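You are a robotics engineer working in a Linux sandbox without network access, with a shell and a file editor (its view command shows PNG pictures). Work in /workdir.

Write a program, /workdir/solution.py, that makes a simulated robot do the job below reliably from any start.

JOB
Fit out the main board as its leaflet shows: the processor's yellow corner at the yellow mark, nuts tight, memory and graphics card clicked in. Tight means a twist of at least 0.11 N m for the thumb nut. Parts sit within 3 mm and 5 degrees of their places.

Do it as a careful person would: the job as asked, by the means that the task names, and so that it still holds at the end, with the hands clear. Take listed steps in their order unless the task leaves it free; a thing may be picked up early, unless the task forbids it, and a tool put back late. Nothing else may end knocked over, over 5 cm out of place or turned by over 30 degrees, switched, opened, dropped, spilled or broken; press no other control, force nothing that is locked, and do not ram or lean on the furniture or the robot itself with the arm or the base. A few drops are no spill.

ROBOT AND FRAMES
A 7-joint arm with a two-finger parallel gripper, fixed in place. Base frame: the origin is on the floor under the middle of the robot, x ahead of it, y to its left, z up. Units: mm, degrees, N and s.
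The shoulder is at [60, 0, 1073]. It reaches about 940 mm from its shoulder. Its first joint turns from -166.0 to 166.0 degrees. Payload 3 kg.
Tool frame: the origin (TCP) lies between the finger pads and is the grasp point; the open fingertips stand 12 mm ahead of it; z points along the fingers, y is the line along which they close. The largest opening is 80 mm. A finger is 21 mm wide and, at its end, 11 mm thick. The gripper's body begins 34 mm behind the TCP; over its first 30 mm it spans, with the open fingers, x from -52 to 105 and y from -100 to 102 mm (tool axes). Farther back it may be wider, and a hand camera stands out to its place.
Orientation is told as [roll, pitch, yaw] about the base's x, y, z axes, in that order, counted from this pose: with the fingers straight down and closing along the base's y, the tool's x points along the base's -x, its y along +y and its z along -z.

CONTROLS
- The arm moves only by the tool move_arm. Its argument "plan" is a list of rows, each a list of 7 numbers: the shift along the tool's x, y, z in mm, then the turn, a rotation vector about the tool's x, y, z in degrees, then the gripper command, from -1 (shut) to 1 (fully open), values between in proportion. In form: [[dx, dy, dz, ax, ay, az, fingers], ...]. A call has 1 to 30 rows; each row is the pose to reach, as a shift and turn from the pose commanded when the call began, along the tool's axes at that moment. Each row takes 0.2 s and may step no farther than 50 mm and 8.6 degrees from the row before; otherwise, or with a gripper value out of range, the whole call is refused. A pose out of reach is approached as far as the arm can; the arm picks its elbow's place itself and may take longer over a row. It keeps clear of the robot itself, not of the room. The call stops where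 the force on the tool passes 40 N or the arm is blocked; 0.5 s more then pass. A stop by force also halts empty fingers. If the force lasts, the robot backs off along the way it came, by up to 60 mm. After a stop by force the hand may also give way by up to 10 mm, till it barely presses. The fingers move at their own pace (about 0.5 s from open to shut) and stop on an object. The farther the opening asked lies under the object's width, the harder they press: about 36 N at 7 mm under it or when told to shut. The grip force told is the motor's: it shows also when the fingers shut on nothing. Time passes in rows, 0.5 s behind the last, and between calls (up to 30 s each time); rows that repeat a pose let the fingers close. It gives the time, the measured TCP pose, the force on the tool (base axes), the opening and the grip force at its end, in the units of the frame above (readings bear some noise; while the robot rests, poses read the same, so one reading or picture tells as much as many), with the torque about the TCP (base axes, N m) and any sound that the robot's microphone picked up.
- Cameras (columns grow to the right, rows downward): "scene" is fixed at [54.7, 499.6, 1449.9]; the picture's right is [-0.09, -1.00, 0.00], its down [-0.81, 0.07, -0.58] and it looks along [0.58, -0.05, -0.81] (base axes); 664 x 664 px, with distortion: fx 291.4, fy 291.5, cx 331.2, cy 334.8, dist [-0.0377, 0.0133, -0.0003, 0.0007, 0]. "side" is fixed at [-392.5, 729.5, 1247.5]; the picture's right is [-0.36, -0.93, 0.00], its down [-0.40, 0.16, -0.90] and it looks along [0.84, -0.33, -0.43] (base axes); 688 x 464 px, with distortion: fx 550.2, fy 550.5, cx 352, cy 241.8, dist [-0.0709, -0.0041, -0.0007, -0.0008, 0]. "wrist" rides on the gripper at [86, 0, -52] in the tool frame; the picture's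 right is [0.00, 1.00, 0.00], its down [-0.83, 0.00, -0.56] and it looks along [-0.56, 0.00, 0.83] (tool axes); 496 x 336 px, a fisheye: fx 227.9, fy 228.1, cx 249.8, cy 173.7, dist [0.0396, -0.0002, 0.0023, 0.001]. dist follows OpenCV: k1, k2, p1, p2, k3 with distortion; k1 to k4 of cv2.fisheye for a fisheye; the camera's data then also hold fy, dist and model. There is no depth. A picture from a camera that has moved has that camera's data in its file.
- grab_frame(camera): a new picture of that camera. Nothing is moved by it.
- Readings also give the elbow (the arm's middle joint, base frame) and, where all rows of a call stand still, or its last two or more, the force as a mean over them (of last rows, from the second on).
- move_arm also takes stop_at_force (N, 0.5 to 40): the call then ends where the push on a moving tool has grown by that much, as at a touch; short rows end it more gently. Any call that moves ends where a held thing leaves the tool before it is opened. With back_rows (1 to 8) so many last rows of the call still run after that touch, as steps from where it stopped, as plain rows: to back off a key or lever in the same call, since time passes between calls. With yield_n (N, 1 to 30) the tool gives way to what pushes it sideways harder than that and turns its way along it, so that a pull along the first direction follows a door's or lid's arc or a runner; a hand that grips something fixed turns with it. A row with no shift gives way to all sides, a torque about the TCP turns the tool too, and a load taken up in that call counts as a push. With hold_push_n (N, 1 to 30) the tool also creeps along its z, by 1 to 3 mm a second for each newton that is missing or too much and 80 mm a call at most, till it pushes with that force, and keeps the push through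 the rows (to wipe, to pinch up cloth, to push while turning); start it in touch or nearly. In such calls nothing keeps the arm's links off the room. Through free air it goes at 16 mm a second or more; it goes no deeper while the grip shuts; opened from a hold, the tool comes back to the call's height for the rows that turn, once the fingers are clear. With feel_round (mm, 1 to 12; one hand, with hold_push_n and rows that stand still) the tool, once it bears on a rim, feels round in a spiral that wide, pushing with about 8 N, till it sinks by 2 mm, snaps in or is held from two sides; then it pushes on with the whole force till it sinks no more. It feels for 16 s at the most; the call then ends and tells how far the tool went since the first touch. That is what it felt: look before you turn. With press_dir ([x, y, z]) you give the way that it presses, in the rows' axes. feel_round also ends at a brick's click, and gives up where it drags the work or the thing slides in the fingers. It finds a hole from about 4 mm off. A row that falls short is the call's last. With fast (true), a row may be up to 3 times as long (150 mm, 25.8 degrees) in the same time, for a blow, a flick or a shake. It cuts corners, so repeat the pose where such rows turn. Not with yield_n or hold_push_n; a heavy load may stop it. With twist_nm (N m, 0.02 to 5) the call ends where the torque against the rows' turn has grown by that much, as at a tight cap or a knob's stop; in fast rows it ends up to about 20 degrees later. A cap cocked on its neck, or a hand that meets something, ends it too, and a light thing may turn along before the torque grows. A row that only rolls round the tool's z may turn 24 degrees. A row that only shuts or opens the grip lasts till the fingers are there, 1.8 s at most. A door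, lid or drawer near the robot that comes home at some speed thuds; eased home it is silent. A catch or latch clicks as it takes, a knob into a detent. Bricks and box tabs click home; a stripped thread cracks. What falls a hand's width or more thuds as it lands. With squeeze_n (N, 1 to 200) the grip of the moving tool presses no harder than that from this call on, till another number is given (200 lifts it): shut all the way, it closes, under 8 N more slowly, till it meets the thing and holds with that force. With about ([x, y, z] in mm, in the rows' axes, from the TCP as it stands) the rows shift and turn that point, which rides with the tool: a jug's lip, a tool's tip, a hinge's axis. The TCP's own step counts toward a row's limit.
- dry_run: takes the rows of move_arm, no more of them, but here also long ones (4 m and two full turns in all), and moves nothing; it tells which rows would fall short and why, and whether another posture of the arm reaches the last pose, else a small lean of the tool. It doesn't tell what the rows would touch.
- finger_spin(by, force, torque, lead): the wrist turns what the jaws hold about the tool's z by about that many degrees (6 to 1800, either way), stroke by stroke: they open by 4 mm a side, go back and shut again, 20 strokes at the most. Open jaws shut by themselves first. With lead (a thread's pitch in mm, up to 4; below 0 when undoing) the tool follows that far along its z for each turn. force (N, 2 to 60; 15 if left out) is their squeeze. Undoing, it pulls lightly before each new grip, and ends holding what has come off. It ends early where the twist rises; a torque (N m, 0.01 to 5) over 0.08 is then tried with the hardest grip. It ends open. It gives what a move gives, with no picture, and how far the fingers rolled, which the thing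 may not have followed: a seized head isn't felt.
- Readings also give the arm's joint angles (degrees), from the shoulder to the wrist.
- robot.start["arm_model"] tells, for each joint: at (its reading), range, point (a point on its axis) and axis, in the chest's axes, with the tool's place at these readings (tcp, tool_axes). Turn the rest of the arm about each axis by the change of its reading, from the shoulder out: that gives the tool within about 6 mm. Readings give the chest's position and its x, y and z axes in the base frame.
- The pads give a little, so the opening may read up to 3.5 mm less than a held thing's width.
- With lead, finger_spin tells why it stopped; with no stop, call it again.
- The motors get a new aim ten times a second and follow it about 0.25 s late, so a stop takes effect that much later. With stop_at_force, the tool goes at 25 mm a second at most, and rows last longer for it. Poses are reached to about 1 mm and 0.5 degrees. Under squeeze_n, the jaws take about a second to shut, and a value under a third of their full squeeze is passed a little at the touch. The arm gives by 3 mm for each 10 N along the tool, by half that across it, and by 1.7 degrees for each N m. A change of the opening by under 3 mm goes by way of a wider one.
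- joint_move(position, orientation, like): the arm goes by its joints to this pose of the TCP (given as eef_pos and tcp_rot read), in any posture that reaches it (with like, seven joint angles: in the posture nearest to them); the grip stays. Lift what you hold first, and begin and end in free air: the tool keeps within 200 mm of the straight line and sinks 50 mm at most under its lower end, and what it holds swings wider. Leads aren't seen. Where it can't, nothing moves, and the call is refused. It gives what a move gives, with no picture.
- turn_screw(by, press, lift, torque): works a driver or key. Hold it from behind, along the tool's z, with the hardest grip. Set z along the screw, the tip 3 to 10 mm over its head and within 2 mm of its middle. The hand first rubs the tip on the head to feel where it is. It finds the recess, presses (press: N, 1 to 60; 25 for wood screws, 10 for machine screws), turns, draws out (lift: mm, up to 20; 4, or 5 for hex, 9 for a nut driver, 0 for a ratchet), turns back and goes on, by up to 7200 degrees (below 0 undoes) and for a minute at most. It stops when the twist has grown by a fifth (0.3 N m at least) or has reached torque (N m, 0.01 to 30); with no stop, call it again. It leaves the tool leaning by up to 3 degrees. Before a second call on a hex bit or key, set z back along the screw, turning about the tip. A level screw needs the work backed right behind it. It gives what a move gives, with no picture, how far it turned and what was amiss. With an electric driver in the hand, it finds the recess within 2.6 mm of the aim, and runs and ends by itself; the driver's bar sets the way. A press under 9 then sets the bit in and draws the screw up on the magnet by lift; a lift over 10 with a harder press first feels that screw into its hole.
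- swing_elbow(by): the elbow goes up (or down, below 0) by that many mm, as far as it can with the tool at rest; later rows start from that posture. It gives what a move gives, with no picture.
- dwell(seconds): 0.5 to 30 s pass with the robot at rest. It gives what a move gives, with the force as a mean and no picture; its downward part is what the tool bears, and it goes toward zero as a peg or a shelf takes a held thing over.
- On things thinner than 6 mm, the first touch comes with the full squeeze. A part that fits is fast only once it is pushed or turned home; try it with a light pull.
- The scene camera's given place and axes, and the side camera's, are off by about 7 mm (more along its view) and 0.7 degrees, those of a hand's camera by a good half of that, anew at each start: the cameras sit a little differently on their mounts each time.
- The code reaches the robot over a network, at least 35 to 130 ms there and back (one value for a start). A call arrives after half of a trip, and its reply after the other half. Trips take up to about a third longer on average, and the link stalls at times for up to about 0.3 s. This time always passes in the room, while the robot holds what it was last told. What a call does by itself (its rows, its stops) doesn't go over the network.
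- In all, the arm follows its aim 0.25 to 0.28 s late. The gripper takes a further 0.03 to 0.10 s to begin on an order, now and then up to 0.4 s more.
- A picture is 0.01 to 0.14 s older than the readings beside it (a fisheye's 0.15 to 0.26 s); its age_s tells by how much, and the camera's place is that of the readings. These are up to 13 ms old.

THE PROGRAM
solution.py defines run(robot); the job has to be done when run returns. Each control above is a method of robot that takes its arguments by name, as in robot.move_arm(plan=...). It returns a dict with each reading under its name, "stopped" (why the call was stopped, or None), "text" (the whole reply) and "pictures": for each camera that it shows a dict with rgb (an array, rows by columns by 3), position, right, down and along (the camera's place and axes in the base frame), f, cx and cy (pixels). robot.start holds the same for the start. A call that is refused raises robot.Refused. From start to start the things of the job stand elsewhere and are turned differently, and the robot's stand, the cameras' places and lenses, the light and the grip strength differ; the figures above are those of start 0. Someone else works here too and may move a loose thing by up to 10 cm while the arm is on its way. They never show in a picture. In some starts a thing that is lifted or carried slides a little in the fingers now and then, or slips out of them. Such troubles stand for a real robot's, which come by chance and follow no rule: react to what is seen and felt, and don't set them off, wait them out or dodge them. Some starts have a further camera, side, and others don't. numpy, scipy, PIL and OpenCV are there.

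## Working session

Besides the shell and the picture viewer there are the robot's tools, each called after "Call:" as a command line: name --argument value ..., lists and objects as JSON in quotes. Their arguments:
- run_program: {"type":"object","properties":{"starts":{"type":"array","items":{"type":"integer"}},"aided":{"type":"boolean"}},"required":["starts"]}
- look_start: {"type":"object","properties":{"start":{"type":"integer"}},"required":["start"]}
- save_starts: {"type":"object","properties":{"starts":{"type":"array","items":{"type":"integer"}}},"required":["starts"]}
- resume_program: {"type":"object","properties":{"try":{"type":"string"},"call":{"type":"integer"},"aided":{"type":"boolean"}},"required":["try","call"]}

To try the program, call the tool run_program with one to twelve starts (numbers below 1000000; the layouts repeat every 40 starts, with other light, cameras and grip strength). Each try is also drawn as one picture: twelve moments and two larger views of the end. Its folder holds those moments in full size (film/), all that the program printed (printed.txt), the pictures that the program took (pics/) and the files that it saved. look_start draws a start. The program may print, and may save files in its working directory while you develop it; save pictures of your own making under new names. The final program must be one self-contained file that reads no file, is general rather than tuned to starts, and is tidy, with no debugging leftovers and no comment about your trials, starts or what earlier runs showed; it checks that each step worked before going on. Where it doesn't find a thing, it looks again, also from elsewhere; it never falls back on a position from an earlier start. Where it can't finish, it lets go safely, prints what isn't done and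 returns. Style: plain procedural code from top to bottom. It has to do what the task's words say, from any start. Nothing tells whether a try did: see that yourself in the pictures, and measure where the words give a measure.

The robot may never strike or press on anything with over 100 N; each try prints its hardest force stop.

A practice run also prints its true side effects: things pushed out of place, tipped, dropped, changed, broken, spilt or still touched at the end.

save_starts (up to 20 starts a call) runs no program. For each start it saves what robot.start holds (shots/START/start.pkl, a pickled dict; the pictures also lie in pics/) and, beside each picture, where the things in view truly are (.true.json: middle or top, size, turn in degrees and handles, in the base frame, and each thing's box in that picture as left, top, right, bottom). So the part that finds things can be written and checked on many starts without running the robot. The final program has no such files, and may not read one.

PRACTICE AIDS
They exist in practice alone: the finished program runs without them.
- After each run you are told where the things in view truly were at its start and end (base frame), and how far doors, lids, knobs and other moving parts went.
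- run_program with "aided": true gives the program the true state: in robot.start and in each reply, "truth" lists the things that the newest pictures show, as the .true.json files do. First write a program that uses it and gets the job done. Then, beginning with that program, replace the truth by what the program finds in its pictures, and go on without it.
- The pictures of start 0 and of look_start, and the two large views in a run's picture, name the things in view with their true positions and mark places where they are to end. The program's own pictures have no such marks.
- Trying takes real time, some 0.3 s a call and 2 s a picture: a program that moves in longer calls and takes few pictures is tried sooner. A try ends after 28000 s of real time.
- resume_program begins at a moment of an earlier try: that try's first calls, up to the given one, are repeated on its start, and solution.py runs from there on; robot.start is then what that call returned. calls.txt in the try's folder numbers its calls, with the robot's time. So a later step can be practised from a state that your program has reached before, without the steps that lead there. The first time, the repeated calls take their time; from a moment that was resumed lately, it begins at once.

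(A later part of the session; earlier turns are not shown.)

```bash
cd /workdir && cat src/40_motion.py src/50_find.py
```

```text
# ---------------------------------------------------------------- moving the arm

SHOULDER = np.array([60.0, 0.0, 1073.0])
STRETCH = 704.0  # farthest place of the wrist from the shoulder that is used
CLEAR_Z = 830.0  # low things that the job does not use end under this height
CARRY_Z = 803.0  # and those next to the holder under this

state = {}


class Trouble(Exception):
    """A step did not work."""


def note(reply):
    """Keeps a reply's readings."""
    pose = np.eye(4)
    pose[:3, :3] = Rotation.from_euler("xyz", reply["tcp_rot"], degrees=True).as_matrix() @ DOWNWARD[:3, :3]
    pose[:3, 3] = reply["eef_pos"]
    state.update(reply=reply, tool=pose, width=reply["width"])
    if "snap" in str(reply.get("heard")) or "click" in str(reply.get("heard")):
        state["clicked"] = True
    return reply


def begin(robot):
    note(robot.start)
    told = make_view(robot.start["pictures"]["wrist"])["told"]
    state.update(robot=robot, aim=state["tool"], opening=state["width"], mount=inverse(state["tool"]) @ told,
                 loose=[], fitted=[], met=[], empty=[], held=None, placed=None, surveyed=False, clicked=False)
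    state["holder drawn"] = np.eye(4)


def send(poses, **options):
    """One call of move_arm through these poses. Tells whether it ran to its end."""
    steps = [inverse(state["aim"]) @ pose for pose in poses]
    fingers = float(np.clip(state["opening"] / 40 - 1, -1, 1))
    plan = [[*map(float, step[:3, 3]), *map(float, turn_of(step)), fingers] for step in steps]
    reply = note(state["robot"].move_arm(plan=plan, **options))
    ended = reply["stopped"] is None and "out of reach" not in reply["text"]
    state["aim"] = poses[-1] if ended else state["tool"]
    return ended


def bearing(place):
    """The direction from the shoulder to a place."""
    return np.degrees(np.arctan2(place[1] - SHOULDER[1], place[0] - SHOULDER[0]))


def wrist_roll(pose):
    """The last joint's angle at a pose, about; of the two ways round, the one nearer the joint's middle."""
    return wrap(bearing(pose[:3, 3]) - yaw_of(pose) + 45) - 45


def wrist_bend(pose):
    """The last joint but one's angle at a pose, about."""
    flange = carry(pose, (0, 0, -207)) - SHOULDER
    lean = np.arctan2(pose[:3, 2] @ unit(flange * (1, 1, 0)), -pose[2, 2])
    out, up = np.hypot(*flange[:2]) - 88 * np.cos(lean), flange[2] - 88 * np.sin(lean)
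    span, upper_arm, forearm = np.hypot(out, up), 326.6, 392.8
    fold = np.arccos(np.clip((forearm ** 2 + span ** 2 - upper_arm ** 2) / (2 * forearm * span), -1, 1))
    return 78 + np.degrees(np.arctan2(up, out) - fold - lean)


def overreach(pose):
    """By how much a tool pose lies beyond the arm's stretch; below 0 within it."""
    flange = carry(pose, (0, 0, -207)) - SHOULDER
    along = flange @ pose[:3, 2]
    return np.hypot(along, np.linalg.norm(flange - along * pose[:3, 2]) - 88) - STRETCH


def path(start, goal, step):
    """Poses on the straight way between two poses, rolling the way that the wrist allows."""
    roll = wrap(yaw_of(goal) - yaw_of(start))
    expected = state["reply"]["joint angles"][6] + wrap(bearing(goal[:3, 3]) - bearing(start[:3, 3])) - roll
    if abs(roll) > 25:
        roll += 360 * round((expected - wrist_roll(goal)) / 360)
    lean = turn_of(inverse(spin(z=roll) @ start) @ goal)
    way = goal[:3, 3] - start[:3, 3]
    count = max(1, int(np.ceil(max(np.linalg.norm(way) / step, (abs(roll) + np.linalg.norm(lean)) / 8.3) - 0.01)))
    poses = []
    for share in np.arange(1, count + 1) / count:
        poses.append(spin(z=roll * share) @ start @ frame(turn=lean * share))
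        poses[-1][:3, 3] = start[:3, 3] + way * share
    return poses


def follow(poses, **options):
    """Takes the tool through the poses. Tells whether it got to the last."""
    rows = [row for before, pose in zip([state["aim"], *poses], poses) for row in path(before, pose, 48)]
    return all(send(rows[first:first + 24], **options) for first in range(0, len(rows), 24))


def move(goal, step=45.0, rest=0, **options):
    return follow(path(state["aim"], goal, step) + [goal] * rest, **options)


def go(goal, **options):
    """A move through free air."""
    if not move(goal, **options):
        raise Trouble("the arm was stopped on its way")


def raised(pose, height):
    return shift(z=height) @ pose


def withdrawn(tool, distance):
    """The tool drawn back from a grip: upward, or along its fingers if one of them stands over the other."""
    return tool @ shift(z=-distance) if abs(tool[2, 1]) > 0.2 else raised(tool, distance)


def at_height(pose, z):
    return raised(pose, z - pose[2, 3])


def within_reach(pose):
    """The pose, drawn level toward the shoulder as far as the arm's stretch asks."""
    while overreach(pose) > 0:
        pose = shift(*(2 * unit((SHOULDER - pose[:3, 3]) * (1, 1, 0)))) @ pose
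    return pose


def too_low(pose, points):
    """By how much the hand, or what it carries between holder and board, is lower than is safe among unknown things."""
    floor = CLEAR_Z if state["surveyed"] else CLEAR_Z + 50
    lowest = carry(pose, points)[:, 2].min() + (CLEAR_Z - CARRY_Z if state["held"] else 0)
    return floor - min(lowest, carry(pose, HAND_POINTS)[:, 2].min())


def travel(goal, rest=2):
    """Up, across above the things on the way, and down to the goal."""
    start, points, things = state["aim"], moving_points(), obstacles()
    for rise in range(0, 200, 10):
        ends = [raised(pose, max(too_low(pose, points) + rise, 0)) for pose in (start, goal)]
        across = [within_reach(pose) for pose in path(*ends, 28)[:-1]] + ends[1:]
        if room_along(across, points, things) > 14:
            break
    if not follow(path(start, ends[0], 30) + across + path(ends[1], goal, 30) + [goal] * rest):
        raise Trouble("the arm was stopped on its way")


def settle(goal, within=0.4):
    """Brings the tool exactly to a nearby pose: small strokes work the joints' friction off."""
    if gap(state["aim"], goal)[0] > 20 or gap(state["aim"], goal)[1] > 8:
        go(goal, step=20)
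    for _ in range(5):
        if not send([raised(goal, 0.2 * (row % 2)) for row in range(7)]):
            raise Trouble("the arm was stopped on its way")
        error = state["tool"][:3, 3] - goal[:3, 3]
        turn_error = turn_of(inverse(goal) @ state["tool"])
        if np.linalg.norm(error * (1, 1, 0.6)) < within and np.linalg.norm(turn_error) < within:
            return
        state["aim"] = shift(*(0.6 * error)) @ state["aim"] @ frame(turn=0.6 * turn_error)


def set_fingers(opening, squeeze=200):
    """Opens or shuts the fingers to so many mm."""
    state["opening"] = opening
    send([state["aim"]] * 2, squeeze_n=squeeze)


def snap():
    """A wrist picture; the tool must have come to rest."""
    picture = state["robot"].grab_frame(camera="wrist")["pictures"]["wrist"]
    return make_view(picture, state["tool"], state["width"])


def viewpoint(target, distance, yaw, dip):
    """The tool pose at which the camera looks at a target along a yaw, dip degrees below level."""
    camera_dip = np.degrees(np.arcsin(state["mount"][2, 2]))
    pose = spin(z=yaw) @ spin(y=dip - camera_dip) @ DOWNWARD
    pose[:3, 3] = np.array(target) - carry(pose @ state["mount"], (0, 0, distance))
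    return pose


def look(target, distance, yaw, dip):
    """Goes to a viewpoint, no lower than is safe, and takes a picture."""
    pose, points, things = within_reach(viewpoint(target, distance, yaw, dip)), moving_points(), obstacles()
    while too_low(pose, points) > 0 or clearance(carry(pose, points), things) < 15:
        pose = within_reach(raised(pose, 5))
    travel(pose)
    return snap()


# ---------------------------------------------------------------- finding the things

SURE = 0.63  # a part counts as clearly seen if this share of its outline shows


def rough_places(name, mix, least, size, z):
    """Where a large coloured thing may lie: where it was last seen, by the fixed camera, by sweeping the hand's."""
    if name in state:
        yield state[name][:3, 3]
    middle = np.array([SHOULDER[0] + 300, 0, z])
    scene = make_view(state["robot"].grab_frame(camera="scene")["pictures"]["scene"])
    near = [place for place in patches(scene, middle, 950, mix, least, size)
            if 250 < np.linalg.norm((place - SHOULDER)[:2]) < 950]
    yield from near[:2]
    for yaw in (45, 0, 90, -45):
        spot = carry(shift(*SHOULDER[:2]) @ spin(z=yaw), (620, 0, z))
        yield from patches(look(spot, 400, yaw, 75), spot, 350, mix, least, size, 1)


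def board_in_sight(eye):
    """The board's outline, less what the fitted parts and the held one hide."""
    things = fitted_things()
    if state["held"]:
        things.append((state["tool"] @ state["held"]["pose"], PARTS[state["held"]["kind"]]["boxes"]))
    rows = BOARD
    for pose, boxes in things:
        to_part = inverse(pose) @ state["board"]
        rows = rows[~hidden_by(carry(to_part, eye), carry(to_part, rows[:, :3]), boxes)]
    return rows


def spot_board(view, near):
    """The board's pose in one picture, and the share of its outline that shows there."""
    found = None, 0.0
    for place in patches(view, near, 230, GREEN, 0.15, 170, 1):
        for span, step in ((24, 4), (65, 5)):
            if found[1] < 0.5:
                guesses = search(BOARD, place, span, step, yawed(range(0, 360, 3)), view, 2.5)
                found = best_fit(board_in_sight, guesses, [view], (8, 8, 8, 0, 0, 5))
    return found


def find_board():
    """Finds the main board from above."""
    for place in rough_places("board", GREEN, 0.15, 170, BOARD_Z):
        for yaw in (0, 40):
            view = look(place, 290, bearing(place) + yaw, 80)
            pose, share = spot_board(view, place)
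            if share > 0.4:
                return pose, view
    raise Trouble("the main board was not found")


def calibrate():
    """Finds the board and, by seeing it from all sides, the camera's true place on the hand."""
    told = state["mount"]
    for _ in range(3):
        board, view = find_board()
        views = [view] + [look(board[:3, 3], distance, bearing(board[:3, 3]) + yaw, dip)
                          for yaw, distance, dip in ((-70, 200, 58), (0, 220, 40), (75, 200, 62), (150, 200, 72))]
        board, _ = fit(BOARD, board, views, (8, 8, 8, 0, 0, 2), (14, 11, 8, 6, 4, 3, 2, 2), (5, 5, 5, 1, 1, 1))
        debug("calibrated", P(board), state["mount"][:3, 3])
        if min(fit(BOARD, board, [view], (0.2, 0.2, 0.2, 0, 0, 0), (2,))[1] for view in views) > 0.45:
            state["board"] = board
            return
        state["mount"] = told
    raise Trouble("the camera could not be calibrated on the main board")


def see_board(view):
    """Brings the board's pose up to date from a picture. Tells whether it lay about where it was before."""
    board, share = fit(board_in_sight, state["board"], [view], (3, 3, 0.1, 0, 0, 1), (8, 5, 3, 2, 2))
    debug("board", D(inverse(state["board"]) @ board), round(share, 2))
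    if share > 0.4:
        state["board"] = board
    return share > 0.4


def check_board():
    """Looks at the board from above, and searches for it if it has been moved."""
    place = state["board"][:3, 3]
    if not see_board(look(place, 240, bearing(place), 70)):
        state["board"] = at_height(find_board()[0], place[2])
        place = state["board"][:3, 3]
        if not see_board(look(place, 220, bearing(place) + 60, 65)):
            raise Trouble("the main board was not found")


def find_holder():
    """Finds the parts holder from above; returns the picture."""
    for place in rough_places("holder", PINK, 0.2, 240, HOLDER_Z):
        for turn in (0, -50):
            view = look(place, 330, bearing(place) + turn, 75)
            for middle in patches(view, place, 250, PINK, 0.2, 240, 1):
                guesses = search(HOLDER, middle, 70, 5, yawed(bearing(middle) + np.arange(-150, -61, 2)), view, 4)
                guesses += [state["holder"]] if "holder" in state else []
                holder, share = best_fit(HOLDER, guesses, [view], (8, 8, 0.1, 0, 0, 4))
                debug("holder", P(holder), round(share, 2))
                if share > 0.35:
                    state["holder"] = holder
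                    return view
    raise Trouble("the parts holder was not found")


def plainest(kind, views, place):
    """The views in the form that best shows a loose part at this place, with the fitted parts as screens."""
    if kind == "thumb nut":  # against the dark board, only the plain light tells exactly where its edges are
        views = [dict(by_hue(view), plain=view) if on_board(place) else by_hue(view) for view in views]
    return [dict(view, screens=fitted_things()) for view in views]


def resting_guesses(kind, rests, view, patch):
    """Likely poses of a part that rests in one of these ways with its coloured spot on the line of sight to a patch."""
    spot, _, _, size = PARTS[kind]["spot"]
    eye = camera_of(view)[:3, 3]
    levels = [BOARD_Z, *(HOLDER_Z + high[2] for _, high in HOLDER_BOXES[1:3]), HOLDER_Z, TABLE_Z]
    guesses = []
    for turn, height, yaw_step in rests:
        rise = height + carry(turn, spot)[2]
        places = [eye + (patch - eye) * (z + rise - eye[2]) / (patch[2] - eye[2]) for z in levels]
        place = min(places, key=lambda place: abs(ground_under(place) + rise - place[2]))
        turns = yawed(range(0, 360, yaw_step), turn @ shift(*-np.array(spot)))
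        guesses += search(PARTS[kind]["outline"], place, 0.4 * size, max(size / 10, 2), turns, view, 1.5,
                          1 if len(rests) > 1 else 2)
    return guesses


def loose_fit(kind, guess, views, slack):
    """A loose part fitted to the views. Its share counts less if it has fallen, and where it would sink into things."""
    fallen = slack == FALLEN_SLACK
    pose, share = fit(PARTS[kind]["outline"], guess, views, slack, (9, 7, 5, 3, 2, 2) if fallen else (7, 5, 3, 2, 2))
    if any(other == kind and gap(state["board"] @ place, pose)[0] < 15 for other, place in state["fitted"]):
        share = 0.0
    if fallen:
        sunk = -clearance(carry(pose, box_points(PARTS[kind]["boxes"], 8)), obstacles()[:3] + fitted_things())
        share -= 0.05 + 0.015 * max(sunk - 2, 0)
    return {"kind": kind, "pose": pose, "share": share, "slack": slack}


def clearest(parts):
    return max(parts, key=lambda part: part["share"])


def sighting(kind, views, patch):
    """The part whose coloured spot shows at a patch of the last view: at rest as usual, or else fallen."""
    model, views = PARTS[kind], plainest(kind, views, patch)
    found = [loose_fit(kind, guess, views, model["slack"])
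             for guess in resting_guesses(kind, model["rests"], views[-1], patch)]
    if clearest(found)["share"] < 0.72:
        for guess in resting_guesses(kind, model["falls"], views[-1], patch):
            found.append(loose_fit(kind, guess, views[-1:], FALLEN_SLACK))
        if len(views) > 1:  # one view tells their distance poorly
            fallen = sorted((part for part in found if part["slack"] == FALLEN_SLACK), key=lambda part: -part["share"])
            found = [part for part in found if part["slack"] != FALLEN_SLACK]
            for part in fallen[:4]:
                sight = unit(part["pose"][:3, 3] - camera_of(views[-1])[:3, 3])
                found += [loose_fit(kind, shift(*(k * sight)) @ part["pose"], views, FALLEN_SLACK) for k in (-9, 0, 9)]
    return clearest(found)


def hints(kind, view, middle, span):
    """Places where a part's coloured spot may show: on the holder's places for it, then on patches of its colour."""
    spot, mix, least, size = PARTS[kind]["spot"]
    for home in PARTS[kind]["homes"]:
        place = carry(state["holder"] @ shift(*home), [spot])
        if np.linalg.norm(place - middle) < span and in_sight(view, place).all():
            yield place[0]
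    found = patches(plainest(kind, [view], middle)[0], middle, span, mix, least, size, 16)
    yield from [patch for patch in found if not explained(kind, view, patch)][:wanted(kind) + 4]


def explained(kind, view, patch):
    """Tells whether a patch shows a fitted part, a thing of like colour, or a place that has been found empty."""
    eye, spot = camera_of(view)[:3, 3], PARTS[kind]["spot"][0]
    places = [carry(state["board"] @ place, spot) for other, place in state["fitted"] if other == kind]
    places += [carry(state["board"], place) for place in LOOKALIKES.get(kind, ())]
    places += [place for other, place in state["empty"] if other == kind]
    if kind == "processor":
        places += [part["pose"][:3, 3] for part in state["loose"] if part["kind"] == "thumb nut" and part["share"] > 0.72]
    return any(np.linalg.norm(np.cross(place - eye, unit(patch - eye))) < 9 for place in places)


def remember(kind, view, patch):
    """Notes the loose part that shows at a patch, unless it is known better."""
    seen = sighting(kind, [view], patch)
    same = [part for part in state["loose"] if part["kind"] == kind and gap(part["pose"], seen["pose"])[0] < 14]
    if seen["share"] > 0.47 and not same:
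        state["loose"].append(seen)
    elif same and seen["share"] > same[0]["share"]:
        same[0].update(seen)


def expect(kind, pose):
    """Notes a loose part where it has been left."""
    state["loose"].append({"kind": kind, "pose": pose, "share": 1.0, "slack": FALLEN_SLACK})


def forget(part):
    state["loose"] = [other for other in state["loose"] if other is not part]


def wanted(kind):
    """How many parts of a kind are still to be fitted."""
    return sum(other == kind for other, _ in STEPS) - sum(other == kind for other, _ in state["fitted"])


def missing(kind):
    """Tells whether fewer parts of a kind have been seen clearly than are still to be fitted."""
    return sum(part["kind"] == kind and part["share"] > SURE for part in state["loose"]) < wanted(kind)


def survey(needed=PARTS, first=()):
    """Looks over the given places, the holder and its surroundings, till the needed kinds of parts are found."""
    state["loose"] = []
    view = find_holder()
    middle = carry(state["holder"], (0, 0, 20))
    spots = [(-90, -80, 40), (40, -60, -50), (-120, 40, -40), (150, 100, 30), (200, -120, 0), (-250, -100, 0),
             (0, 200, 0), (400, 0, 0)]
    spots = [(place, 0) for place in first] + [(carry(state["holder"], (x, y, 20)), turn) for x, y, turn in spots]
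    spots += [(state["board"][:3, 3], turn) for turn in (-60, 60, 150)]
    for index, (place, turn) in enumerate([*spots, (None, 0)]):
        for kind in filter(missing, reversed(PARTS)):
            for patch in hints(kind, view, middle, 270):
                remember(kind, view, patch)
                if not missing(kind):
                    break
        if place is None or (index > 0 and not any(map(missing, needed))):
            break
        middle = place
        view = look(middle, 230, bearing(middle) + turn, 66)
    ranked = sorted(state["loose"], key=lambda part: -part["share"])
    debug("survey", *["\n   %s %s %.2f" % (p["kind"], P(p["pose"]), p["share"]) for p in ranked])
    state["loose"] = [part for kind in PARTS for part in [p for p in ranked if p["kind"] == kind][:wanted(kind)]]
    state["surveyed"] = True


def loose_parts(kind):
    """The loose parts of a kind; they are searched for if none is known."""
    for _ in range(2):
        parts = [part for part in state["loose"] if part["kind"] == kind]
        if parts:
            return parts
        survey([kind])
    raise Trouble(f"no {kind} was found")
```

```bash
cd /workdir && cat src/60_handle.py
```

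```text
# ---------------------------------------------------------------- picking up

def grip(x, y, z, yaw, pitch=0.0):
    """The tool in a part's frame: its fingertips' middle at a place, its fingers pointing down the part's z."""
    return shift(x, y, z) @ spin(z=yaw) @ spin(y=pitch) @ DOWNWARD @ shift(z=-12)


def lean_of(tool):
    return tilt_of(tool @ DOWNWARD)


def strain(pose):
    """A cost for tool poses at or beyond the arm's limits."""
    return 10 * max(overreach(pose), 0) + 3 * max(abs(wrist_roll(pose) + 45) - 150, 0) + 3 * max(-28 - wrist_bend(pose), 0)


def awkwardness(tool):
    """A cost for coming down to a tool pose, whatever stands in the way."""
    return strain(tool) + strain(withdrawn(tool, 45)) + abs(wrist_roll(tool) + 20) / 30 + lean_of(tool) / 2


def crowding(tool, opening, things):
    """A cost for coming down to a tool pose close by things, or where the hand has met something before."""
    room = room_along([withdrawn(tool, distance) for distance in (0, 12, 30)], hand_points(opening), things)
    met = [30 + 30 * (opening > wide - 2) for other, wide in state["met"]
           if gap(other, tool)[0] < 10 and abs(other[:3, 1] @ tool[:3, 1]) > 0.9 and other[2, 3] > tool[2, 3] - 2]
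    return 4 * max(7 - room, 0) + 100 * max(0.5 - room, 0) + sum(met)


def cheapest(options, extra):
    """The least total cost of options (cost, choice) with a further cost that is slow to tell, and its choice."""
    best = np.inf, None
    for cost, choice in sorted(options, key=lambda option: option[0]):
        if cost < best[0]:
            best = min(best, (cost + extra(choice), choice), key=lambda option: option[0])
    return best


def nut_grips():
    """By the head, from above at best; a nut held otherwise is set down and taken anew, once or twice."""
    forms = [(0, 0, 0, 12), (12, 0, 0, 7), (30, 0, 0, 1),  # cost, pitch, the head beside the pads' middle, its depth
             *[(cost, k * pitch, 0, depth) for pitch in (7, 11, 15, 20, 27) for k in (-1, 1)
               for cost, depth in ((45, 8), (60, 1))],
             (45, -42, 5, 2), (90, -135, 5, 0), (90, 160, 0, 1),
             *[(110 + abs(side) + 8 - 2 * depth, 90, side, depth) for side in (0, -7, 7) for depth in (2, 4)],
             *[(120, k * pitch, 0, 2) for pitch in (60, 75, 105, 120) for k in (-1, 1)]]
    heads = [(cost, shift(z=7) @ spin(y=pitch) @ DOWNWARD @ shift(side, 0, depth - 12), 15)
             for cost, pitch, side, depth in forms]
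    ends = [(125 + abs(side), spin(x=90) @ grip(side, 0, -3, yaw), 26) for side in (0, -6, 6) for yaw in (0, 180)]
    return [(cost, spin(z=yaw) @ holding, width) for cost, holding, width in heads + ends for yaw in range(0, 360, 15)]


def slanted_grips(thickness, top, slant, depth):
    """For a leaning plate that is thin along x: one pad so deep past its top, the other's tip on its face; and the width."""
    width = (thickness + depth * np.sin(np.radians(slant))) / np.cos(np.radians(slant))
    return [(shift(side * thickness / 2, 0, top) @ spin(y=-side * slant) @ grip(-side * width / 2, 0, -depth, yaw), width)
            for side in (-1, 1) for yaw in (90, 270)]


def stick_grips():
    """From above; at a slant if it leans; by its edges if it lies flat."""
    grips = [(cost + z, grip(0, 0, z, yaw), 7) for cost, yaw in ((0, 90), (20, 270)) for z in (0.5, 6)]
    for slant in range(10, 66, 3):
        depth = min(31 * np.cos(np.radians(slant)) - 7 * np.sin(np.radians(slant)), 18)
        grips += [(50 + slant / 3 + 6 * max(slant - 58, 0), *way) for way in slanted_grips(7, 20.5, slant, depth)]
    return grips + [(150 + abs(x) / 2 - 2 * depth, stick_face(side) @ grip(x, 0, -depth, yaw, pitch), 41)
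                    for side in (-1, 1) for x in (0, -20, 20) for yaw in (0, 180)
                    for depth, pitch in ((2.6, 0), (9, 0), (0.5, -12), (0.5, 12))]


def card_grips():
    """From above; at a slant if it leans far."""
    grips = [(0, grip(-8, 0, 24, 0), 37), (20, grip(8, 0, 24, 180), 37)]
    return grips + [(80 + slant - 2 * depth, spin(z=90) @ holding, width) for slant in (8, 16, 24, 32) for depth in (9, 14)
                    for holding, width in slanted_grips(37, 50, slant, depth)]


# The ways to hold each part: a cost, the tool in the part's frame, and the width between the fingers.
GRIPS = {
    "processor": [(cost, grip(0, 0, z, yaw), 40) for cost, z in ((0, -3.5), (25, -2), (45, -1)) for yaw in (0, 90, 180, 270)],
    "water block": [(cost + abs(pitch) / 3, grip(0, 0, z + abs(pitch) / 4, yaw, pitch), 50)
                    for cost, z in ((0, -7), (10, -3)) for pitch in (0, -8, 8, -16, 16) for yaw in (0, 90, 180, 270)],
    "thumb nut": nut_grips(),
    "memory stick": stick_grips(),
    "graphics card": card_grips(),
}


def ready(kind, holding):
    """Tells whether a part can be fitted in this grip."""
    return kind == "water block" or lean_of(holding) < 5


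def seats(kind, place, holding):
    """The part's possible frames on the board, each with a cost for this grip."""
    yaws = {"water block": (0, 180), "thumb nut": range(0, 360, 15)}.get(kind, (0,))
    return [(awkwardness(state["board"] @ place @ spin(z=yaw) @ holding), place @ spin(z=yaw)) for yaw in yaws]


def bystanders(place):
    """Beside the holder, things that the job does not use may stand close to a part."""
    x, y, _ = carry(inverse(state["holder"]), place)
    beside = abs(x) > 122.5 and ground_under(place) == TABLE_Z
    return [(state["holder"], [block_of(x + np.sign(x) * 122, y, 100, 200, -9, 49)])] if beside else []


def plan_grasp(part, place):
    """The best grip for a loose part: its cost, and the tool in the part's frame with the width and the opening."""
    kind, pose, things = part["kind"], part["pose"], obstacles(but=part)
    unknown = bystanders(pose[:3, 3])

    def extra(choice):
        holding, _, opening = choice
        cost = crowding(pose @ holding, opening, things)
        cost += np.clip(-8 * room_along([pose @ holding], hand_points(opening), unknown), 0, 50)
        if kind != "thumb nut" and ready(kind, holding):
            cost += min(seat_cost for seat_cost, _ in seats(kind, place, holding))
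        return cost

    options = []
    for cost, holding, width in GRIPS[kind]:
        tool = pose @ holding
        if lean_of(tool) < 53 and abs(tool[2, 1]) < {"thumb nut": 0.14, "graphics card": 0.75}.get(kind, 0.5):
            cost += awkwardness(tool)
            options += [(cost, (holding, width, width + 12)), (cost + 20, (holding, width, width + 6))]
    return cheapest(options, extra)


def has_fallen(part):
    return part["slack"] == FALLEN_SLACK or on_board(part["pose"][:3, 3])


def see_again(part, views):
    """Brings a loose part's pose up to date from close pictures. Tells by how much it changed."""
    kind, before = part["kind"], part["pose"]
    spot, mix, least, size = PARTS[kind]["spot"]
    shown = plainest(kind, views, before[:3, 3])
    found = [loose_fit(kind, before, shown, part["slack"])]
    found[0]["share"] += 0.02
    if found[0]["share"] < 0.67 or kind == "thumb nut" or has_fallen(part):
        near = patches(shown[-1], carry(before, spot), 30, mix, least, size, 1)
        found += [sighting(kind, views, patch) for patch in near or [carry(before, spot)]]
    seen = clearest(found)
    debug("see", kind, P(seen["pose"]), [round(f["share"], 2) for f in found], "fallen" * (seen["slack"] == FALLEN_SLACK))
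    if seen["share"] < (0.47 if has_fallen(seen) else 0.52):
        forget(part)
        if seen["share"] < 0.4:
            state["empty"].append((kind, carry(before, spot)))
        raise Trouble(f"the {kind} is no longer where it was seen")
    part.update(seen)
    return gap(before, part["pose"])


def see_held(view):
    """Brings the held part's pose in the hand up to date from a picture; it may have slid since it was gripped."""
    held, tool = state["held"], view["tool"]
    outline = PARTS[held["kind"]]["outline"]
    pose, share = fit(outline, tool @ held["gripped"], [view], (0.4, 0.7, 0.4, 0.5, 0.3, 0.7), (4, 3, 2, 2), axes=tool)
    if share < 0.85 * held["share"]:
        slid = [raised(tool @ held["gripped"], z) for z in np.arange(-15, 6, 2.5)]
        other = best_fit(outline, slid, [view], (0.6, 0.7, 2, 0.7, 2, 0.7), reaches=(5, 4, 3, 2, 2), axes=tool)
        debug("slid?", round(share, 2), round(other[1], 2))
        if other[1] > share + 0.12:
            pose, share = other
            held["gripped"] = inverse(tool) @ pose
    debug("held", D(inverse(tool) @ pose @ inverse(held["pose"])), round(share, 2))
    if share < 0.4 or not holds():
        raise Trouble(f"the {held['kind']} is not seen in the hand")
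    held.update(pose=inverse(tool) @ pose, share=max(share, 0.75))


def hold(part, width):
    """Notes that the fingers have shut on a part."""
    gripped = inverse(state["tool"]) @ part["pose"]
    state["held"] = {"kind": part["kind"], "pose": gripped, "gripped": gripped, "width": width, "share": 0.85,
                     "from": part["pose"], "troubles": 0}
    brief("shut")
    if not holds():
        raise Trouble(f"the fingers missed the {part['kind']}")


def holds():
    """Tells whether the fingers stand as wide as the held part is."""
    return abs(state["width"] + 1 - state["held"]["width"]) < 3


def reach_round(tool, name):
    """Lowers the open fingers gently round a thing."""
    settle(withdrawn(tool, 40), 1.2)
    if not move(withdrawn(tool, 1), step=4, stop_at_force=6) and state["tool"][2, 3] > tool[2, 3] + 1.5:
        state["met"].append((tool, state["opening"]))
        raise Trouble(f"the hand met something on its way to the {name}")
    settle(tool, 0.6)


def scoop(kind, holding):
    """Squeezes a leaning part lightly while the hand rises, till it stands straight between the pads."""
    thickness, tips, squeeze = {"memory stick": (7, 12, 4), "graphics card": (37, 34, 18)}[kind]
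    set_fingers(0, squeeze)
    for _ in range(10):
        brief("scoop")
        if state["width"] < thickness + 1.5:
            break
        move(raised(state["aim"], 3), step=1, rest=2)
    set_fingers(0)
    hold({"kind": kind, "pose": state["tool"] @ inverse(grip(0, 0, tips, yaw_of(holding)))}, thickness)
    state["held"]["loosely"] = True


def look_closely(part):
    """Looks at a loose part from nearby, at a fallen one from two sides. Returns the views."""
    middle = part["pose"][:3, 3]
    along = {"memory stick": 1, "graphics card": 0}.get(part["kind"])
    yaw = bearing(middle) if along is None else np.degrees(np.arctan2(*part["pose"][1::-1, along]))
    turn = -55 if wrap(yaw - bearing(middle)) > 0 else 55
    views = [look(middle, 150, yaw + turn, 50)]
    if not has_fallen(part):
        see_again(part, views)
    if has_fallen(part):
        views.append(look(middle, 150, yaw - turn, 50))
        see_again(part, views)
    return views


def reach_for(part, views, plan):
    """Puts the open fingers round a loose part, by a plan that is made anew if the part is seen to lie otherwise."""
    for _ in range(3):
        cost, choice = plan()
        if cost > 400:
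            raise Trouble(f"the {part['kind']} cannot be reached where it lies")
        holding, width, opening = choice
        debug("grasp", part["kind"], round(cost), D(holding), "w %.0f %.0f" % (width, opening), "tool", P(part["pose"] @ holding @ DOWNWARD))
        set_fingers(opening)
        travel(withdrawn(part["pose"] @ holding, 45))
        views.append(snap())
        if np.less(see_again(part, views), (4, 8)).all():
            break
    reach_round(part["pose"] @ holding, part["kind"])
    forget(part)
    return holding, width


def pick_up(kind, place):
    """Takes a loose part of this kind and lifts it clear; a graphics card that lies too flat is only tipped up."""
    part = min(loose_parts(kind), key=lambda part: plan_grasp(part, place)[0] + 300 * (part["share"] < SURE))
    views = look_closely(part)
    if kind == "graphics card" and plan_grasp(part, place)[0] > 400:
        return tip_card(part, views)
    holding, width = reach_for(part, views, lambda: plan_grasp(part, place))
    if kind in ("memory stick", "graphics card") and 5 < lean_of(holding) < 70:
        scoop(kind, holding)
    else:
        set_fingers(0)
        hold(part, width)
    go(raised(state["aim"], 25), step=6, rest=2)


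# ---------------------------------------------------------------- setting down and taking anew

def let_go(opening=None):
    """Opens the fingers a little and draws them up."""
    state["held"] = None
    set_fingers(opening or state["width"] + 8)
    go(raised(state["aim"], 45), step=15, rest=2)


def touch_down(tool, margin):
    """Lowers the held part till it touches, which is expected within a margin of this tool pose."""
    travel(raised(tool, margin + 20))
    if move(raised(tool, margin), step=4, stop_at_force=5):
        settle(raised(tool, margin), 1.0)
        move(raised(tool, -margin), step=1.2, stop_at_force=3)
    brief("touch down " + D(inverse(tool) @ state["tool"]))
    if not holds():
        raise Trouble(f"the {state['held']['kind']} has left the hand")


def set_down(pose, rest):
    """Leaves the held part at a pose, from which it is expected to come to a rest."""
    kind = state["held"]["kind"]
    touch_down(pose @ inverse(state["held"]["pose"]), 8)
    let_go()
    expect(kind, rest)


def cheapest_stand(poses, extra=lambda pose: 0):
    """Of poses on the holder for the held part, the one that suits the hand and keeps clear of the loose parts."""
    held, things = state["held"], obstacles()
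    points = box_points(PARTS[held["kind"]]["boxes"], 8)

    def further(pose):
        room = clearance(carry(pose, points), loose_things(state["loose"]))
        return crowding(pose @ inverse(held["pose"]), held["width"] + 8, things) + 10 * max(18 - room, 0) + extra(pose)

    return cheapest([(awkwardness(pose @ inverse(held["pose"])), pose) for pose in poses], further)[1]


def nut_rise(pose):
    """How high a nut's middle lies over its lowest point."""
    return max(radius * np.hypot(*pose[:2, 2]) - z * pose[2, 2] for z, radius in ((-13, 5), (1, 7.9), (13, 7.9)))


def settled_nut(pose):
    """The pose in which a nut comes to rest when it is let go."""
    heading = np.degrees(np.arctan2(pose[1, 2], pose[0, 2]))
    rest = frame(pose[:3, 3], (0, 0, heading)) @ spin(y=0 if tilt_of(pose) < 20 else 90 if tilt_of(pose) < 140 else 180)
    return raised(rest, nut_rise(rest) - nut_rise(pose))


def turn_nut(place):
    """Sets a nut that is held aslant down on the holder: upright if the hand can lean that far, else on its side."""
    held = state["held"]["pose"]
    askew = np.degrees(np.arctan2(-held[0, 2], -held[2, 2])) if abs(held[1, 2]) < 0.7 else 90
    upright = abs(askew) < 50
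    lean = -np.clip(askew, -39, 39) if upright else np.sign(askew) * np.clip(abs(askew), 90, 110) - askew
    spots = ([(*PEDESTAL, 9), (45, 0, 6)] if upright else []) + [(x, y, 0) for x in (15, 90) for y in (-75, -50)]
    turns = yawed(range(0, 360, 20), spin(y=lean) @ DOWNWARD @ frame(turn=turn_of(held)))
    poses = [raised(shift(*carry(state["holder"], spot)) @ turn, nut_rise(turn)) for spot in spots for turn in turns]
    pose = cheapest_stand(poses, lambda pose: 0 if upright else
                          plan_grasp({"kind": "thumb nut", "pose": settled_nut(pose)}, place)[0])
    debug("turn nut", round(askew), round(lean), P(pose), "tool", P(pose @ inverse(held) @ DOWNWARD))
    set_down(pose, settled_nut(pose))


def lean_stick():
    """Lays a flat memory stick half over a pair of the holder's clips, so that it tips into the gap beside them."""
    side = -np.sign(state["held"]["pose"][2, 0])
    flat = spin(z=90 + 90 * side) @ spin(y=-90 * side)  # the same face up, and its top toward x
    poses = [state["holder"] @ shift(-72.5, -6) @ spin(z=yaw) @ shift(8.5, 0, 18.5) @ flat for yaw in (0, 180)]
    aside = [state["holder"] @ shift(95, -30, 3.5) @ spin(z=yaw) @ flat for yaw in (0, 180)]
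    pose = cheapest_stand(poses + aside, lambda pose: 100 * (pose[2, 3] < HOLDER_Z + 10))
    debug("lean stick", D(inverse(state["holder"]) @ pose))
    tipped_over = raised(pose, -6) @ spin(y=30 * side)
    set_down(pose, tipped_over if pose[2, 3] > HOLDER_Z + 10 else pose)


def put_aside():
    """Sets the held part down, a nut on a free spot of the holder and another part where it was taken."""
    held, pose = state["held"], state["held"]["from"]
    if held["kind"] == "thumb nut":
        turns = yawed(range(0, 360, 30), DOWNWARD @ frame(turn=turn_of(held["pose"])))
        pose = cheapest_stand([raised(shift(*carry(state["holder"], (x, y, 0))) @ turn, nut_rise(turn))
                               for x in (15, 90) for y in (-75, -50) for turn in turns])
    set_down(pose, pose)


def grip_anew():
    """Stands the held memory stick on the holder, where it keeps upright between the loosened pads, and grips it anew."""
    yaw = 90 if state["held"]["pose"][0, 1] < 0 else 270
    pose = cheapest_stand([state["holder"] @ shift(x, -40, 20.5) @ spin(z=turn) for x in (0, 95) for turn in (0, 180)])
    tool = pose @ grip(0, 0, 0.5, yaw)
    touch_down(tool, 16)
    state["held"] = None
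    set_fingers(9.5)
    settle(tool, 0.6)
    set_fingers(0)
    pose, share = fit(memory_outline, pose, [snap()], (5, 0.5, 0.4, 0.5, 0.3, 0.7), (10, 7, 5, 3, 2, 2), axes=state["tool"])
    debug("anew", D(inverse(tool) @ pose), round(share, 2))
    hold({"kind": "memory stick", "pose": pose}, 7)
    go(raised(state["aim"], 25), step=6, rest=2)
```

```bash
cd /workdir && cat src/65_drag.py src/67_card.py src/70_fit.py
```

```text
# ---------------------------------------------------------------- bringing things within reach

# Sturdy places to pinch, with their widths and the fingers' opening: the board's port block and power socket,
# and the holder's empty processor stand.
BOARD_HANDLES = [*[(grip(95.5, y, 9.5, yaw), 17, 26) for y in (-70, -29, 12) for yaw in (90, 270)],
                 *[(grip(-94.5, y, 4, yaw), 11, 16.5) for y in (-55, -30) for yaw in (90, 270)]]
HOLDER_HANDLES = [(grip(*PEDESTAL, 2.5, yaw), 30, 39) for yaw in (90, 270)]


def drag(name, handles, way, lift=0.0):
    """Pinches the board or the holder and slides it over the table, with all that lies on it."""
    things, options = obstacles(), []
    for holding, width, opening in handles:
        tool = state[name] @ holding
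        options.append((awkwardness(tool) + strain(shift(*way) @ tool), (tool, width, opening)))
    cost, (tool, width, opening) = cheapest(options, lambda handle: crowding(handle[0], handle[2], things))
    debug("drag", name, way, width, round(cost))
    if cost > 150:
        raise Trouble(f"the {name} cannot be reached")
    set_fingers(opening)
    travel(raised(tool, 45))
    reach_round(tool, name)
    set_fingers(0)
    start, aim = state["tool"][:3, 3], state["aim"]
    slide = [raised(aim, lift), *path(raised(aim, lift), raised(shift(*way) @ aim, lift), 5), *[shift(*way) @ aim] * 3]
    arrived = abs(state["width"] + 1 - width) < 3 and follow(slide, stop_at_force=25)
    brief("dragged")
    moved = shift(*((state["tool"][:3, 3] - start) * (1, 1, 0)))
    if name == "holder":
        for part in state["loose"]:
            part["pose"] = moved @ part["pose"] if on_holder(part["pose"][:3, 3]) else part["pose"]
        state["holder drawn"] = moved @ state["holder drawn"]
    state[name] = moved @ state[name]
    let_go(opening)
    if not arrived:
        state["met"].append((tool, opening))
        raise Trouble(f"the {name} did not slide")


def way_in(tools, points, others):
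    """The slide toward the table's front that brings the tool poses within reach, and its points past other things."""
    options = []
    for turn in (0, -15, 15, -30, 30):
        direction = carry(spin(z=yaw_of(state["holder"]) + turn), (0, -1, 0))
        for length in range(20, 150, 5):
            if max(overreach(shift(*(length * direction)) @ tool) for tool in tools) < -10:
                room = min(clearance(points + step * direction, others) for step in range(5, length + 1, 5))
                options.append((abs(turn) + length + 100 * max(3 - room, 0), length * direction))
                break
    if not options:
        raise Trouble("a place is too far away")
    return min(options, key=lambda option: option[0])[1]


def fetch_board():
    """Draws the board nearer if a place on it that is still to be filled lies out of reach."""
    tools = [raised(state["board"] @ place @ GRIPS[kind][0][1], height)
             for kind, place in STEPS[len(state["fitted"]):] for height in (0, 45)]
    if max(map(overreach, tools)) > 0:
        points = carry(state["board"], box_points(BOARD_BOXES[:1], 10))
        way = way_in(tools, points, [(state["holder"], HOLDER_BOXES[:1])] + loose_things(state["loose"]))
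        check_board()
        drag("board", BOARD_HANDLES, way)
        check_board()


def fetch_holder(kind):
    """Draws the holder nearer if a part of this kind stands on it out of reach."""
    parts = [part for part in loose_parts(kind) if on_holder(part["pose"][:3, 3])]
    poses = [part["pose"] if tilt_of(part["pose"]) < 10 else shift(*part["pose"][:3, 3]) @ shift(z=-10) for part in parts]
    if kind == "graphics card" and parts:
        poses.append(state["holder"] @ shift(*CARD_HOME))
    tools = [raised(pose @ GRIPS[kind][0][1], height) for pose in poses for height in (0, 45)]
    if tools and max(map(overreach, tools)) > 0:
        points = carry(state["holder"], box_points(HOLDER_BOXES[:1], 10))
        beside = [part for part in state["loose"] if not on_holder(part["pose"][:3, 3])]
        way = way_in(tools, points, [(state["board"], BOARD_BOXES[:1])] + loose_things(beside))
        find_holder()
        drag("holder", HOLDER_HANDLES, way)


def return_holder():
    """Slides the holder back by as much as it was drawn, with its front lifted over the table's edge."""
    way = -state["holder drawn"][:3, 3]
    if np.linalg.norm(way) > 15:
        find_holder()
        drag("holder", HOLDER_HANDLES, way, 6)



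# ---------------------------------------------------------------- a fallen graphics card

def rocked(foot, tilt):
    """The card tilted toward its fan: on its contacts, which stand on the foot's x axis, or beyond that on its cover's edge."""
    if tilt < 19:
        return foot @ spin(x=-tilt) @ shift(0, 14, 56.4)
    return foot @ shift(y=34.4) @ spin(x=-tilt) @ shift(0, -18.5, 45.2)


def foot_of(pose):
    """The foot and the tilt that give a card's pose."""
    tilt = np.degrees(np.arctan2(-pose[2, 1], pose[2, 2]))
    return pose @ inverse(rocked(np.eye(4), tilt)), tilt


def bracket_grip(slant):
    """The tool on the end of the card's bracket, close by the cover: from the top at slant 0, from the stripes at 90."""
    corner = shift(84, -18.5, 51) @ spin(x=max(slant - 90, 0)) @ shift(y=14)
    return corner @ spin(x=min(slant, 90)) @ grip(0, 10.5, 0, 270)


def pull_card(part, way):
    """Slides a card that lies flat over the table, under the shut fingertips."""
    touch = part["pose"] @ shift(0, -18.5, -30)
    tool = min((touch @ spin(x=slant) @ grip(0, 10.5, 0, 270) for slant in range(90, 136, 5)), key=awkwardness)
    debug("pull", P(tool @ DOWNWARD), overreach(tool), way)
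    set_fingers(0)
    travel(raised(tool, 20))
    move(raised(tool, -4), step=2, stop_at_force=4)
    brief("touch " + D(inverse(tool) @ state["tool"]))
    start = state["aim"]
    for k in (1, 2, 3):
        follow(path(state["aim"], shift(*(way / 3)) @ state["aim"], 4), hold_push_n=(6, 12, 20)[k - 1], press_dir=list(map(float, -start[2, :3])))
        state["aim"] = state["tool"]
        brief("pulled " + D(inverse(tool) @ state["tool"])); true()
    let_go(14)
    part["pose"] = shift(*way) @ part["pose"]


def tip_card(part, views):
    """Pinches the bracket of a card that lies behind the holder, and tips the card over till it leans on the clips."""
    near = inverse(state["holder"]) @ foot_of(part["pose"])[0]
    debug("tip card", D(near))
    if abs(yaw_of(near)) > 45 or abs(near[0, 3]) > 200 or near[1, 3] < 100:
        raise Trouble("the graphics card cannot be raised where it lies")
    place = shift(np.clip(near[0, 3], -25, 25), 170, TABLE_Z - HOLDER_Z) @ spin(z=np.clip(yaw_of(near), -6, 6))
    front, short = -state["holder"][:3, 1], max(overreach(part["pose"] @ bracket_grip(100)), 0)
    if near[1, 3] - short < 165:
        drag("holder", HOLDER_HANDLES, front * (180 - near[1, 3] + short))
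    if short > 15:
        return pull_card(part, front * short)
    find_holder()
    options = [(abs(slant - 90), (bracket_grip(slant), 1.5, 14)) for slant in range(60, 131, 3)]
    holding, _ = reach_for(part, views, lambda: cheapest(options, lambda way: awkwardness(part["pose"] @ way[0])))
    set_fingers(0, squeeze=14)
    brief("pinched"); snap()
    (foot, start), goal = foot_of(part["pose"]), state["holder"] @ place
    first = np.degrees(np.arctan2(holding[1, 2], -holding[2, 2]))
    poses = [rocked(step, start - 3) @ holding for step in path(foot, goal, 4)]
    for tilt in np.linspace(start - 3, -26, 40):
        poses.append(rocked(goal, tilt) @ bracket_grip(np.clip(first - 1.3 * (start - 3 - tilt), 22, None)))
    debug("over", [round(overreach(p)) for p in poses[::4]], [round(wrist_bend(p)) for p in poses[::4]])
    for k in range(0, len(poses), 8):
        arrived = follow(poses[k:k + 8] + poses[k:k + 8][-1:], stop_at_force=15)
        brief("tip %d" % k); snap(); state["robot"].grab_frame(camera="side")
        if not arrived:
            break
    let_go(14)
    expect("graphics card", rocked(goal, -26))
    if not arrived:
        raise Trouble("the graphics card did not tip up")


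def stow_card():
    """Stands the held card between its clips on the holder."""
    pose = state["holder"] @ shift(*CARD_HOME)
    tool = pose @ inverse(state["held"]["pose"])
    touch_down(tool, 32)
    if state["tool"][2, 3] > tool[2, 3] + 10:
        push_down(8, 3, feel_round=3)
        brief("feel " + D(inverse(tool) @ state["tool"]))
    if state["tool"][2, 3] > tool[2, 3] + 10:
        raise Trouble("the graphics card does not go between its clips")
    let_go()
    expect("graphics card", pose)


# ---------------------------------------------------------------- fitting

# For each part: the height over its seat from which it is aimed, how exactly, and the height under which it is in.
ENTRY = {"processor": (5.5, 0.35, 1.4), "water block": (15, 0.7, 4), "thumb nut": (13.5, 0.5, 6.2),
         "memory stick": (14, 0.6, 7), "graphics card": (14, 0.5, 2.5)}
PITCH = 0.8  # of the studs' thread
TIGHT = 0.11  # N m


def over(seat, height):
    """The tool's pose with the held part so high over its seat."""
    return raised(state["board"] @ seat, height) @ inverse(state["held"]["pose"])


def offset_from(seat):
    """The held part's frame, told from its seat."""
    return inverse(state["board"] @ seat) @ state["tool"] @ state["held"]["pose"]


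def aim_at(seat, height, within):
    """Holds the part exactly over its seat, by pictures that show both."""
    for _ in range(4):
        settle(over(seat, height), within)
        view = snap()
        see_held(view)
        if not see_board(view):
            raise Trouble("the main board is no longer where it was seen")
        debug("aim", D(offset_from(seat)))
        if np.linalg.norm(offset_from(seat)[:2, 3]) < within and offset_from(seat)[2, 3] > height - 2:
            return


def push_down(force, rows, **options):
    send([state["aim"]] * rows, hold_push_n=force, press_dir=list(map(float, -state["aim"][2, :3])), **options)


def set_in(place):
    """Carries the held part to its place and lowers it in. Returns the seat that it took."""
    kind = state["held"]["kind"]
    aim_height, within, inside = ENTRY[kind]
    for _ in range(3):
        seat = cheapest(seats(kind, place, inverse(state["held"]["pose"])),
                        lambda seat: crowding(over(seat, 4), state["width"] + 9, obstacles()))[1]
        travel(over(seat, aim_height + 18))
        view = snap()
        see_held(view)
        if see_board(view):
            break
        check_board()
    for attempt in range(4):
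        aim_at(seat, aim_height, within)
        move(over(seat, -3), step=1.2, stop_at_force=4)
        brief("down " + D(offset_from(seat)))
        if offset_from(seat)[2, 3] > inside:
            push_down(9 if kind in ("memory stick", "graphics card") else 4, 7)
            brief("lean " + D(offset_from(seat)))
        if offset_from(seat)[2, 3] > inside and attempt and not state["clicked"]:
            push_down(7, 3, feel_round=1.5)
            brief("feel " + D(offset_from(seat)))
        if offset_from(seat)[2, 3] <= inside or state["clicked"]:
            return seat
        go(raised(state["aim"], aim_height - offset_from(seat)[2, 3]), step=3)
    raise Trouble(f"the {kind} does not go in")


def press_home(seat):
    """Pushes the held part down till its latch has clicked, and eases off."""
    for force in (15, 22, 28):
        push_down(force, 8)
        brief("press " + D(offset_from(seat)))
        if state["clicked"] and force > 15:
            break
    push_down(2, 3)
    if not state["clicked"]:
        raise Trouble(f"the {state['held']['kind']} did not click in")


def see_fitted(kind, seat, view, heights=(0,)):
    """A part's frame told from its seat, and the share of its outline that shows there."""
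    see_board(view)
    place = state["board"] @ seat
    pose, share = best_fit(PARTS[kind]["outline"], [raised(place, z) for z in heights], [view], (1, 1, 2, 1, 1, 1))
    debug("fitted?", kind, D(inverse(place) @ pose), round(share, 2))
    return inverse(place) @ pose, share


def spin_nut(seat, height, **options):
    """One run of finger_spin on a nut so high over its seat. Tells whether the twist rose to the torque asked."""
    set_fingers(24)
    tips = carry(state["board"] @ seat, (0, 0, 17.3 + max(height, 0)))
    settle(frame(tips, (0, 0, yaw_of(state["tool"]))) @ DOWNWARD, 0.6)
    reply = note(state["robot"].finger_spin(lead=PITCH, **options))
    state.update(aim=state["tool"], opening=state["width"])
    brief("spin %s " % options + D(inverse(state["board"] @ seat) @ state["tool"] @ DOWNWARD))
    return "twist" in (reply["stopped"] or "")


def nut_height(seat):
    """How high the nut under the hand stands over its seat."""
    offset, share = see_fitted("thumb nut", seat, snap(), (0, 2, 4, 6))
    if share < 0.45 or np.linalg.norm(offset[:2, 3]) > 3:
        raise Trouble("the thumb nut is not on its stud")
    return offset[2, 3]


def tighten(seat, height):
    """Spins the nut down its stud, draws it up with the hardest grip, and tests its twist."""
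    state["held"] = None
    for _ in range(6):
        seated = spin_nut(seat, height, by=float(np.clip(360 * (height + 0.8) / PITCH, 300, 1200)), force=20, torque=0.08)
        height = nut_height(seat)
        if seated and height < 1.2:
            break
    for reserve in (0.02, 0.015, 0.01, 0.005):
        spin_nut(seat, 0, by=400, force=60, torque=2 * TIGHT)
        if spin_nut(seat, 0, by=60, force=60, torque=TIGHT + reserve) and nut_height(seat) < 1.2:
            return
    raise Trouble("the thumb nut does not get tight")


def check_fitted(kind, seat):
    """Looks whether a part sits in its place, if need be from a second side."""
    view = snap()
    for turn in (50, -50, None):
        offset, share = see_fitted(kind, seat, view)
        distance, angle = gap(np.eye(4), offset)
        if share > 0.5 and distance < 2.2 and angle < 3.5:
            return
        if turn:
            middle = (state["board"] @ seat)[:3, 3]
            view = look(middle, 170, bearing(middle) + turn, 55)
    raise Trouble(f"the {kind} does not sit in its place")


def take(kind, place):
    """Gets a part into the hand; it is set down and taken anew till it is held as it has to be."""
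    for _ in range(16):
        if not state["held"]:
            fetch_board()
            if kind in ("memory stick", "graphics card"):
                fetch_holder(kind)
            pick_up(kind, place)
        elif "loosely" in state["held"]:
            grip_anew() if kind == "memory stick" else stow_card()
        elif not ready(kind, inverse(state["held"]["gripped"])):
            turn_nut(place) if kind == "thumb nut" else lean_stick()
        else:
            return
    raise Trouble(f"the {kind} could not be stood upright")


def uncover_memory():
    """Stands the graphics card back between its clips if it has fallen across the holder."""
    kind, place = STEPS[-1]
    if any(part["kind"] == kind and tilt_of(part["pose"]) > 10 and on_holder(part["pose"][:3, 3]) for part in state["loose"]):
        fetch_holder(kind)
        find_holder()
        pick_up(kind, place)
    if state["held"]:
        stow_card()
        survey(["memory stick"])


def resume(kind):
    """Looks at a part that has been let go at its seat. Tells whether it could be finished there."""
    seat, state["placed"] = state["placed"], None
    middle = (state["board"] @ seat)[:3, 3]
    offset, share = see_fitted(kind, seat, look(middle, 150, bearing(middle) + 30, 50), (0, 3, 6, 9))
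    if share > 0.5 and kind == "thumb nut":
        state["placed"] = seat
        set_fingers(24)
        travel(frame(middle + (0, 0, 60), (0, 0, bearing(middle) + 45)) @ DOWNWARD)
        tighten(seat, offset[2, 3])
        return True
    if share > 0.5:
        expect(kind, state["board"] @ seat @ offset)
    return False


def install(kind, place):
    """Takes a part and fits it."""
    if state["placed"] is None or not resume(kind):
        take(kind, place)
        state["clicked"] = False
        seat = set_in(place)
        if kind in ("memory stick", "graphics card"):
            press_home(seat)
        state["placed"] = seat
        if kind == "thumb nut":
            tighten(seat, offset_from(seat)[2, 3])
    let_go()
    check_fitted(kind, state["placed"])
    state["fitted"].append((kind, state["placed"]))
    state["placed"] = None


# ---------------------------------------------------------------- the job

def recover():
    """After a trouble: frees the hand, rises, and looks where the things are now."""
    where, lost = state["tool"][:3, 3], state["held"] is not None and not holds()
    if lost:
        state.update(held=None, empty=[])
    if not state["held"]:
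        set_fingers(max(state["opening"], state["width"] + 5))
    move(raised(state["aim"], max(CLEAR_Z + 20 - where[2], 0)), step=8)
    check_board()
    if state["held"]:
        state["held"]["troubles"] += 1
        if state["held"]["troubles"] > 1:
            put_aside()
    if not state["held"] and state["placed"] is None and len(state["fitted"]) < len(STEPS):
        set_fingers(80)
        survey([STEPS[len(state["fitted"])][0]], [np.r_[where[:2], BOARD_Z]] if lost else [])


def persist(action, *arguments):
    """Does a step, and tries again after a trouble."""
    for attempt in range(10):
        try:
            if attempt:
                recover()
            return action(*arguments)
        except Trouble as trouble:
            debug("TROUBLE", trouble)
            brief()
            last = trouble
    raise last


def run(robot):
    begin(robot)
    home = state["tool"]
    try:
        calibrate()
        survey()
        for kind, place in STEPS:
            debug("=====", kind)
            if kind == "memory stick":
                persist(uncover_memory)
            persist(install, kind, place)
    except (Trouble, robot.Refused) as trouble:
        left = ", ".join(kind for kind, _ in STEPS[len(state["fitted"]):])
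        print(f"Stopped: {trouble}. Not fitted: {left}.")
    try:
        if state["held"] and holds():
            put_aside()
        persist(return_holder)
        travel(home)
    except (Trouble, robot.Refused) as trouble:
        print(f"Not tidied up: {trouble}.")
```

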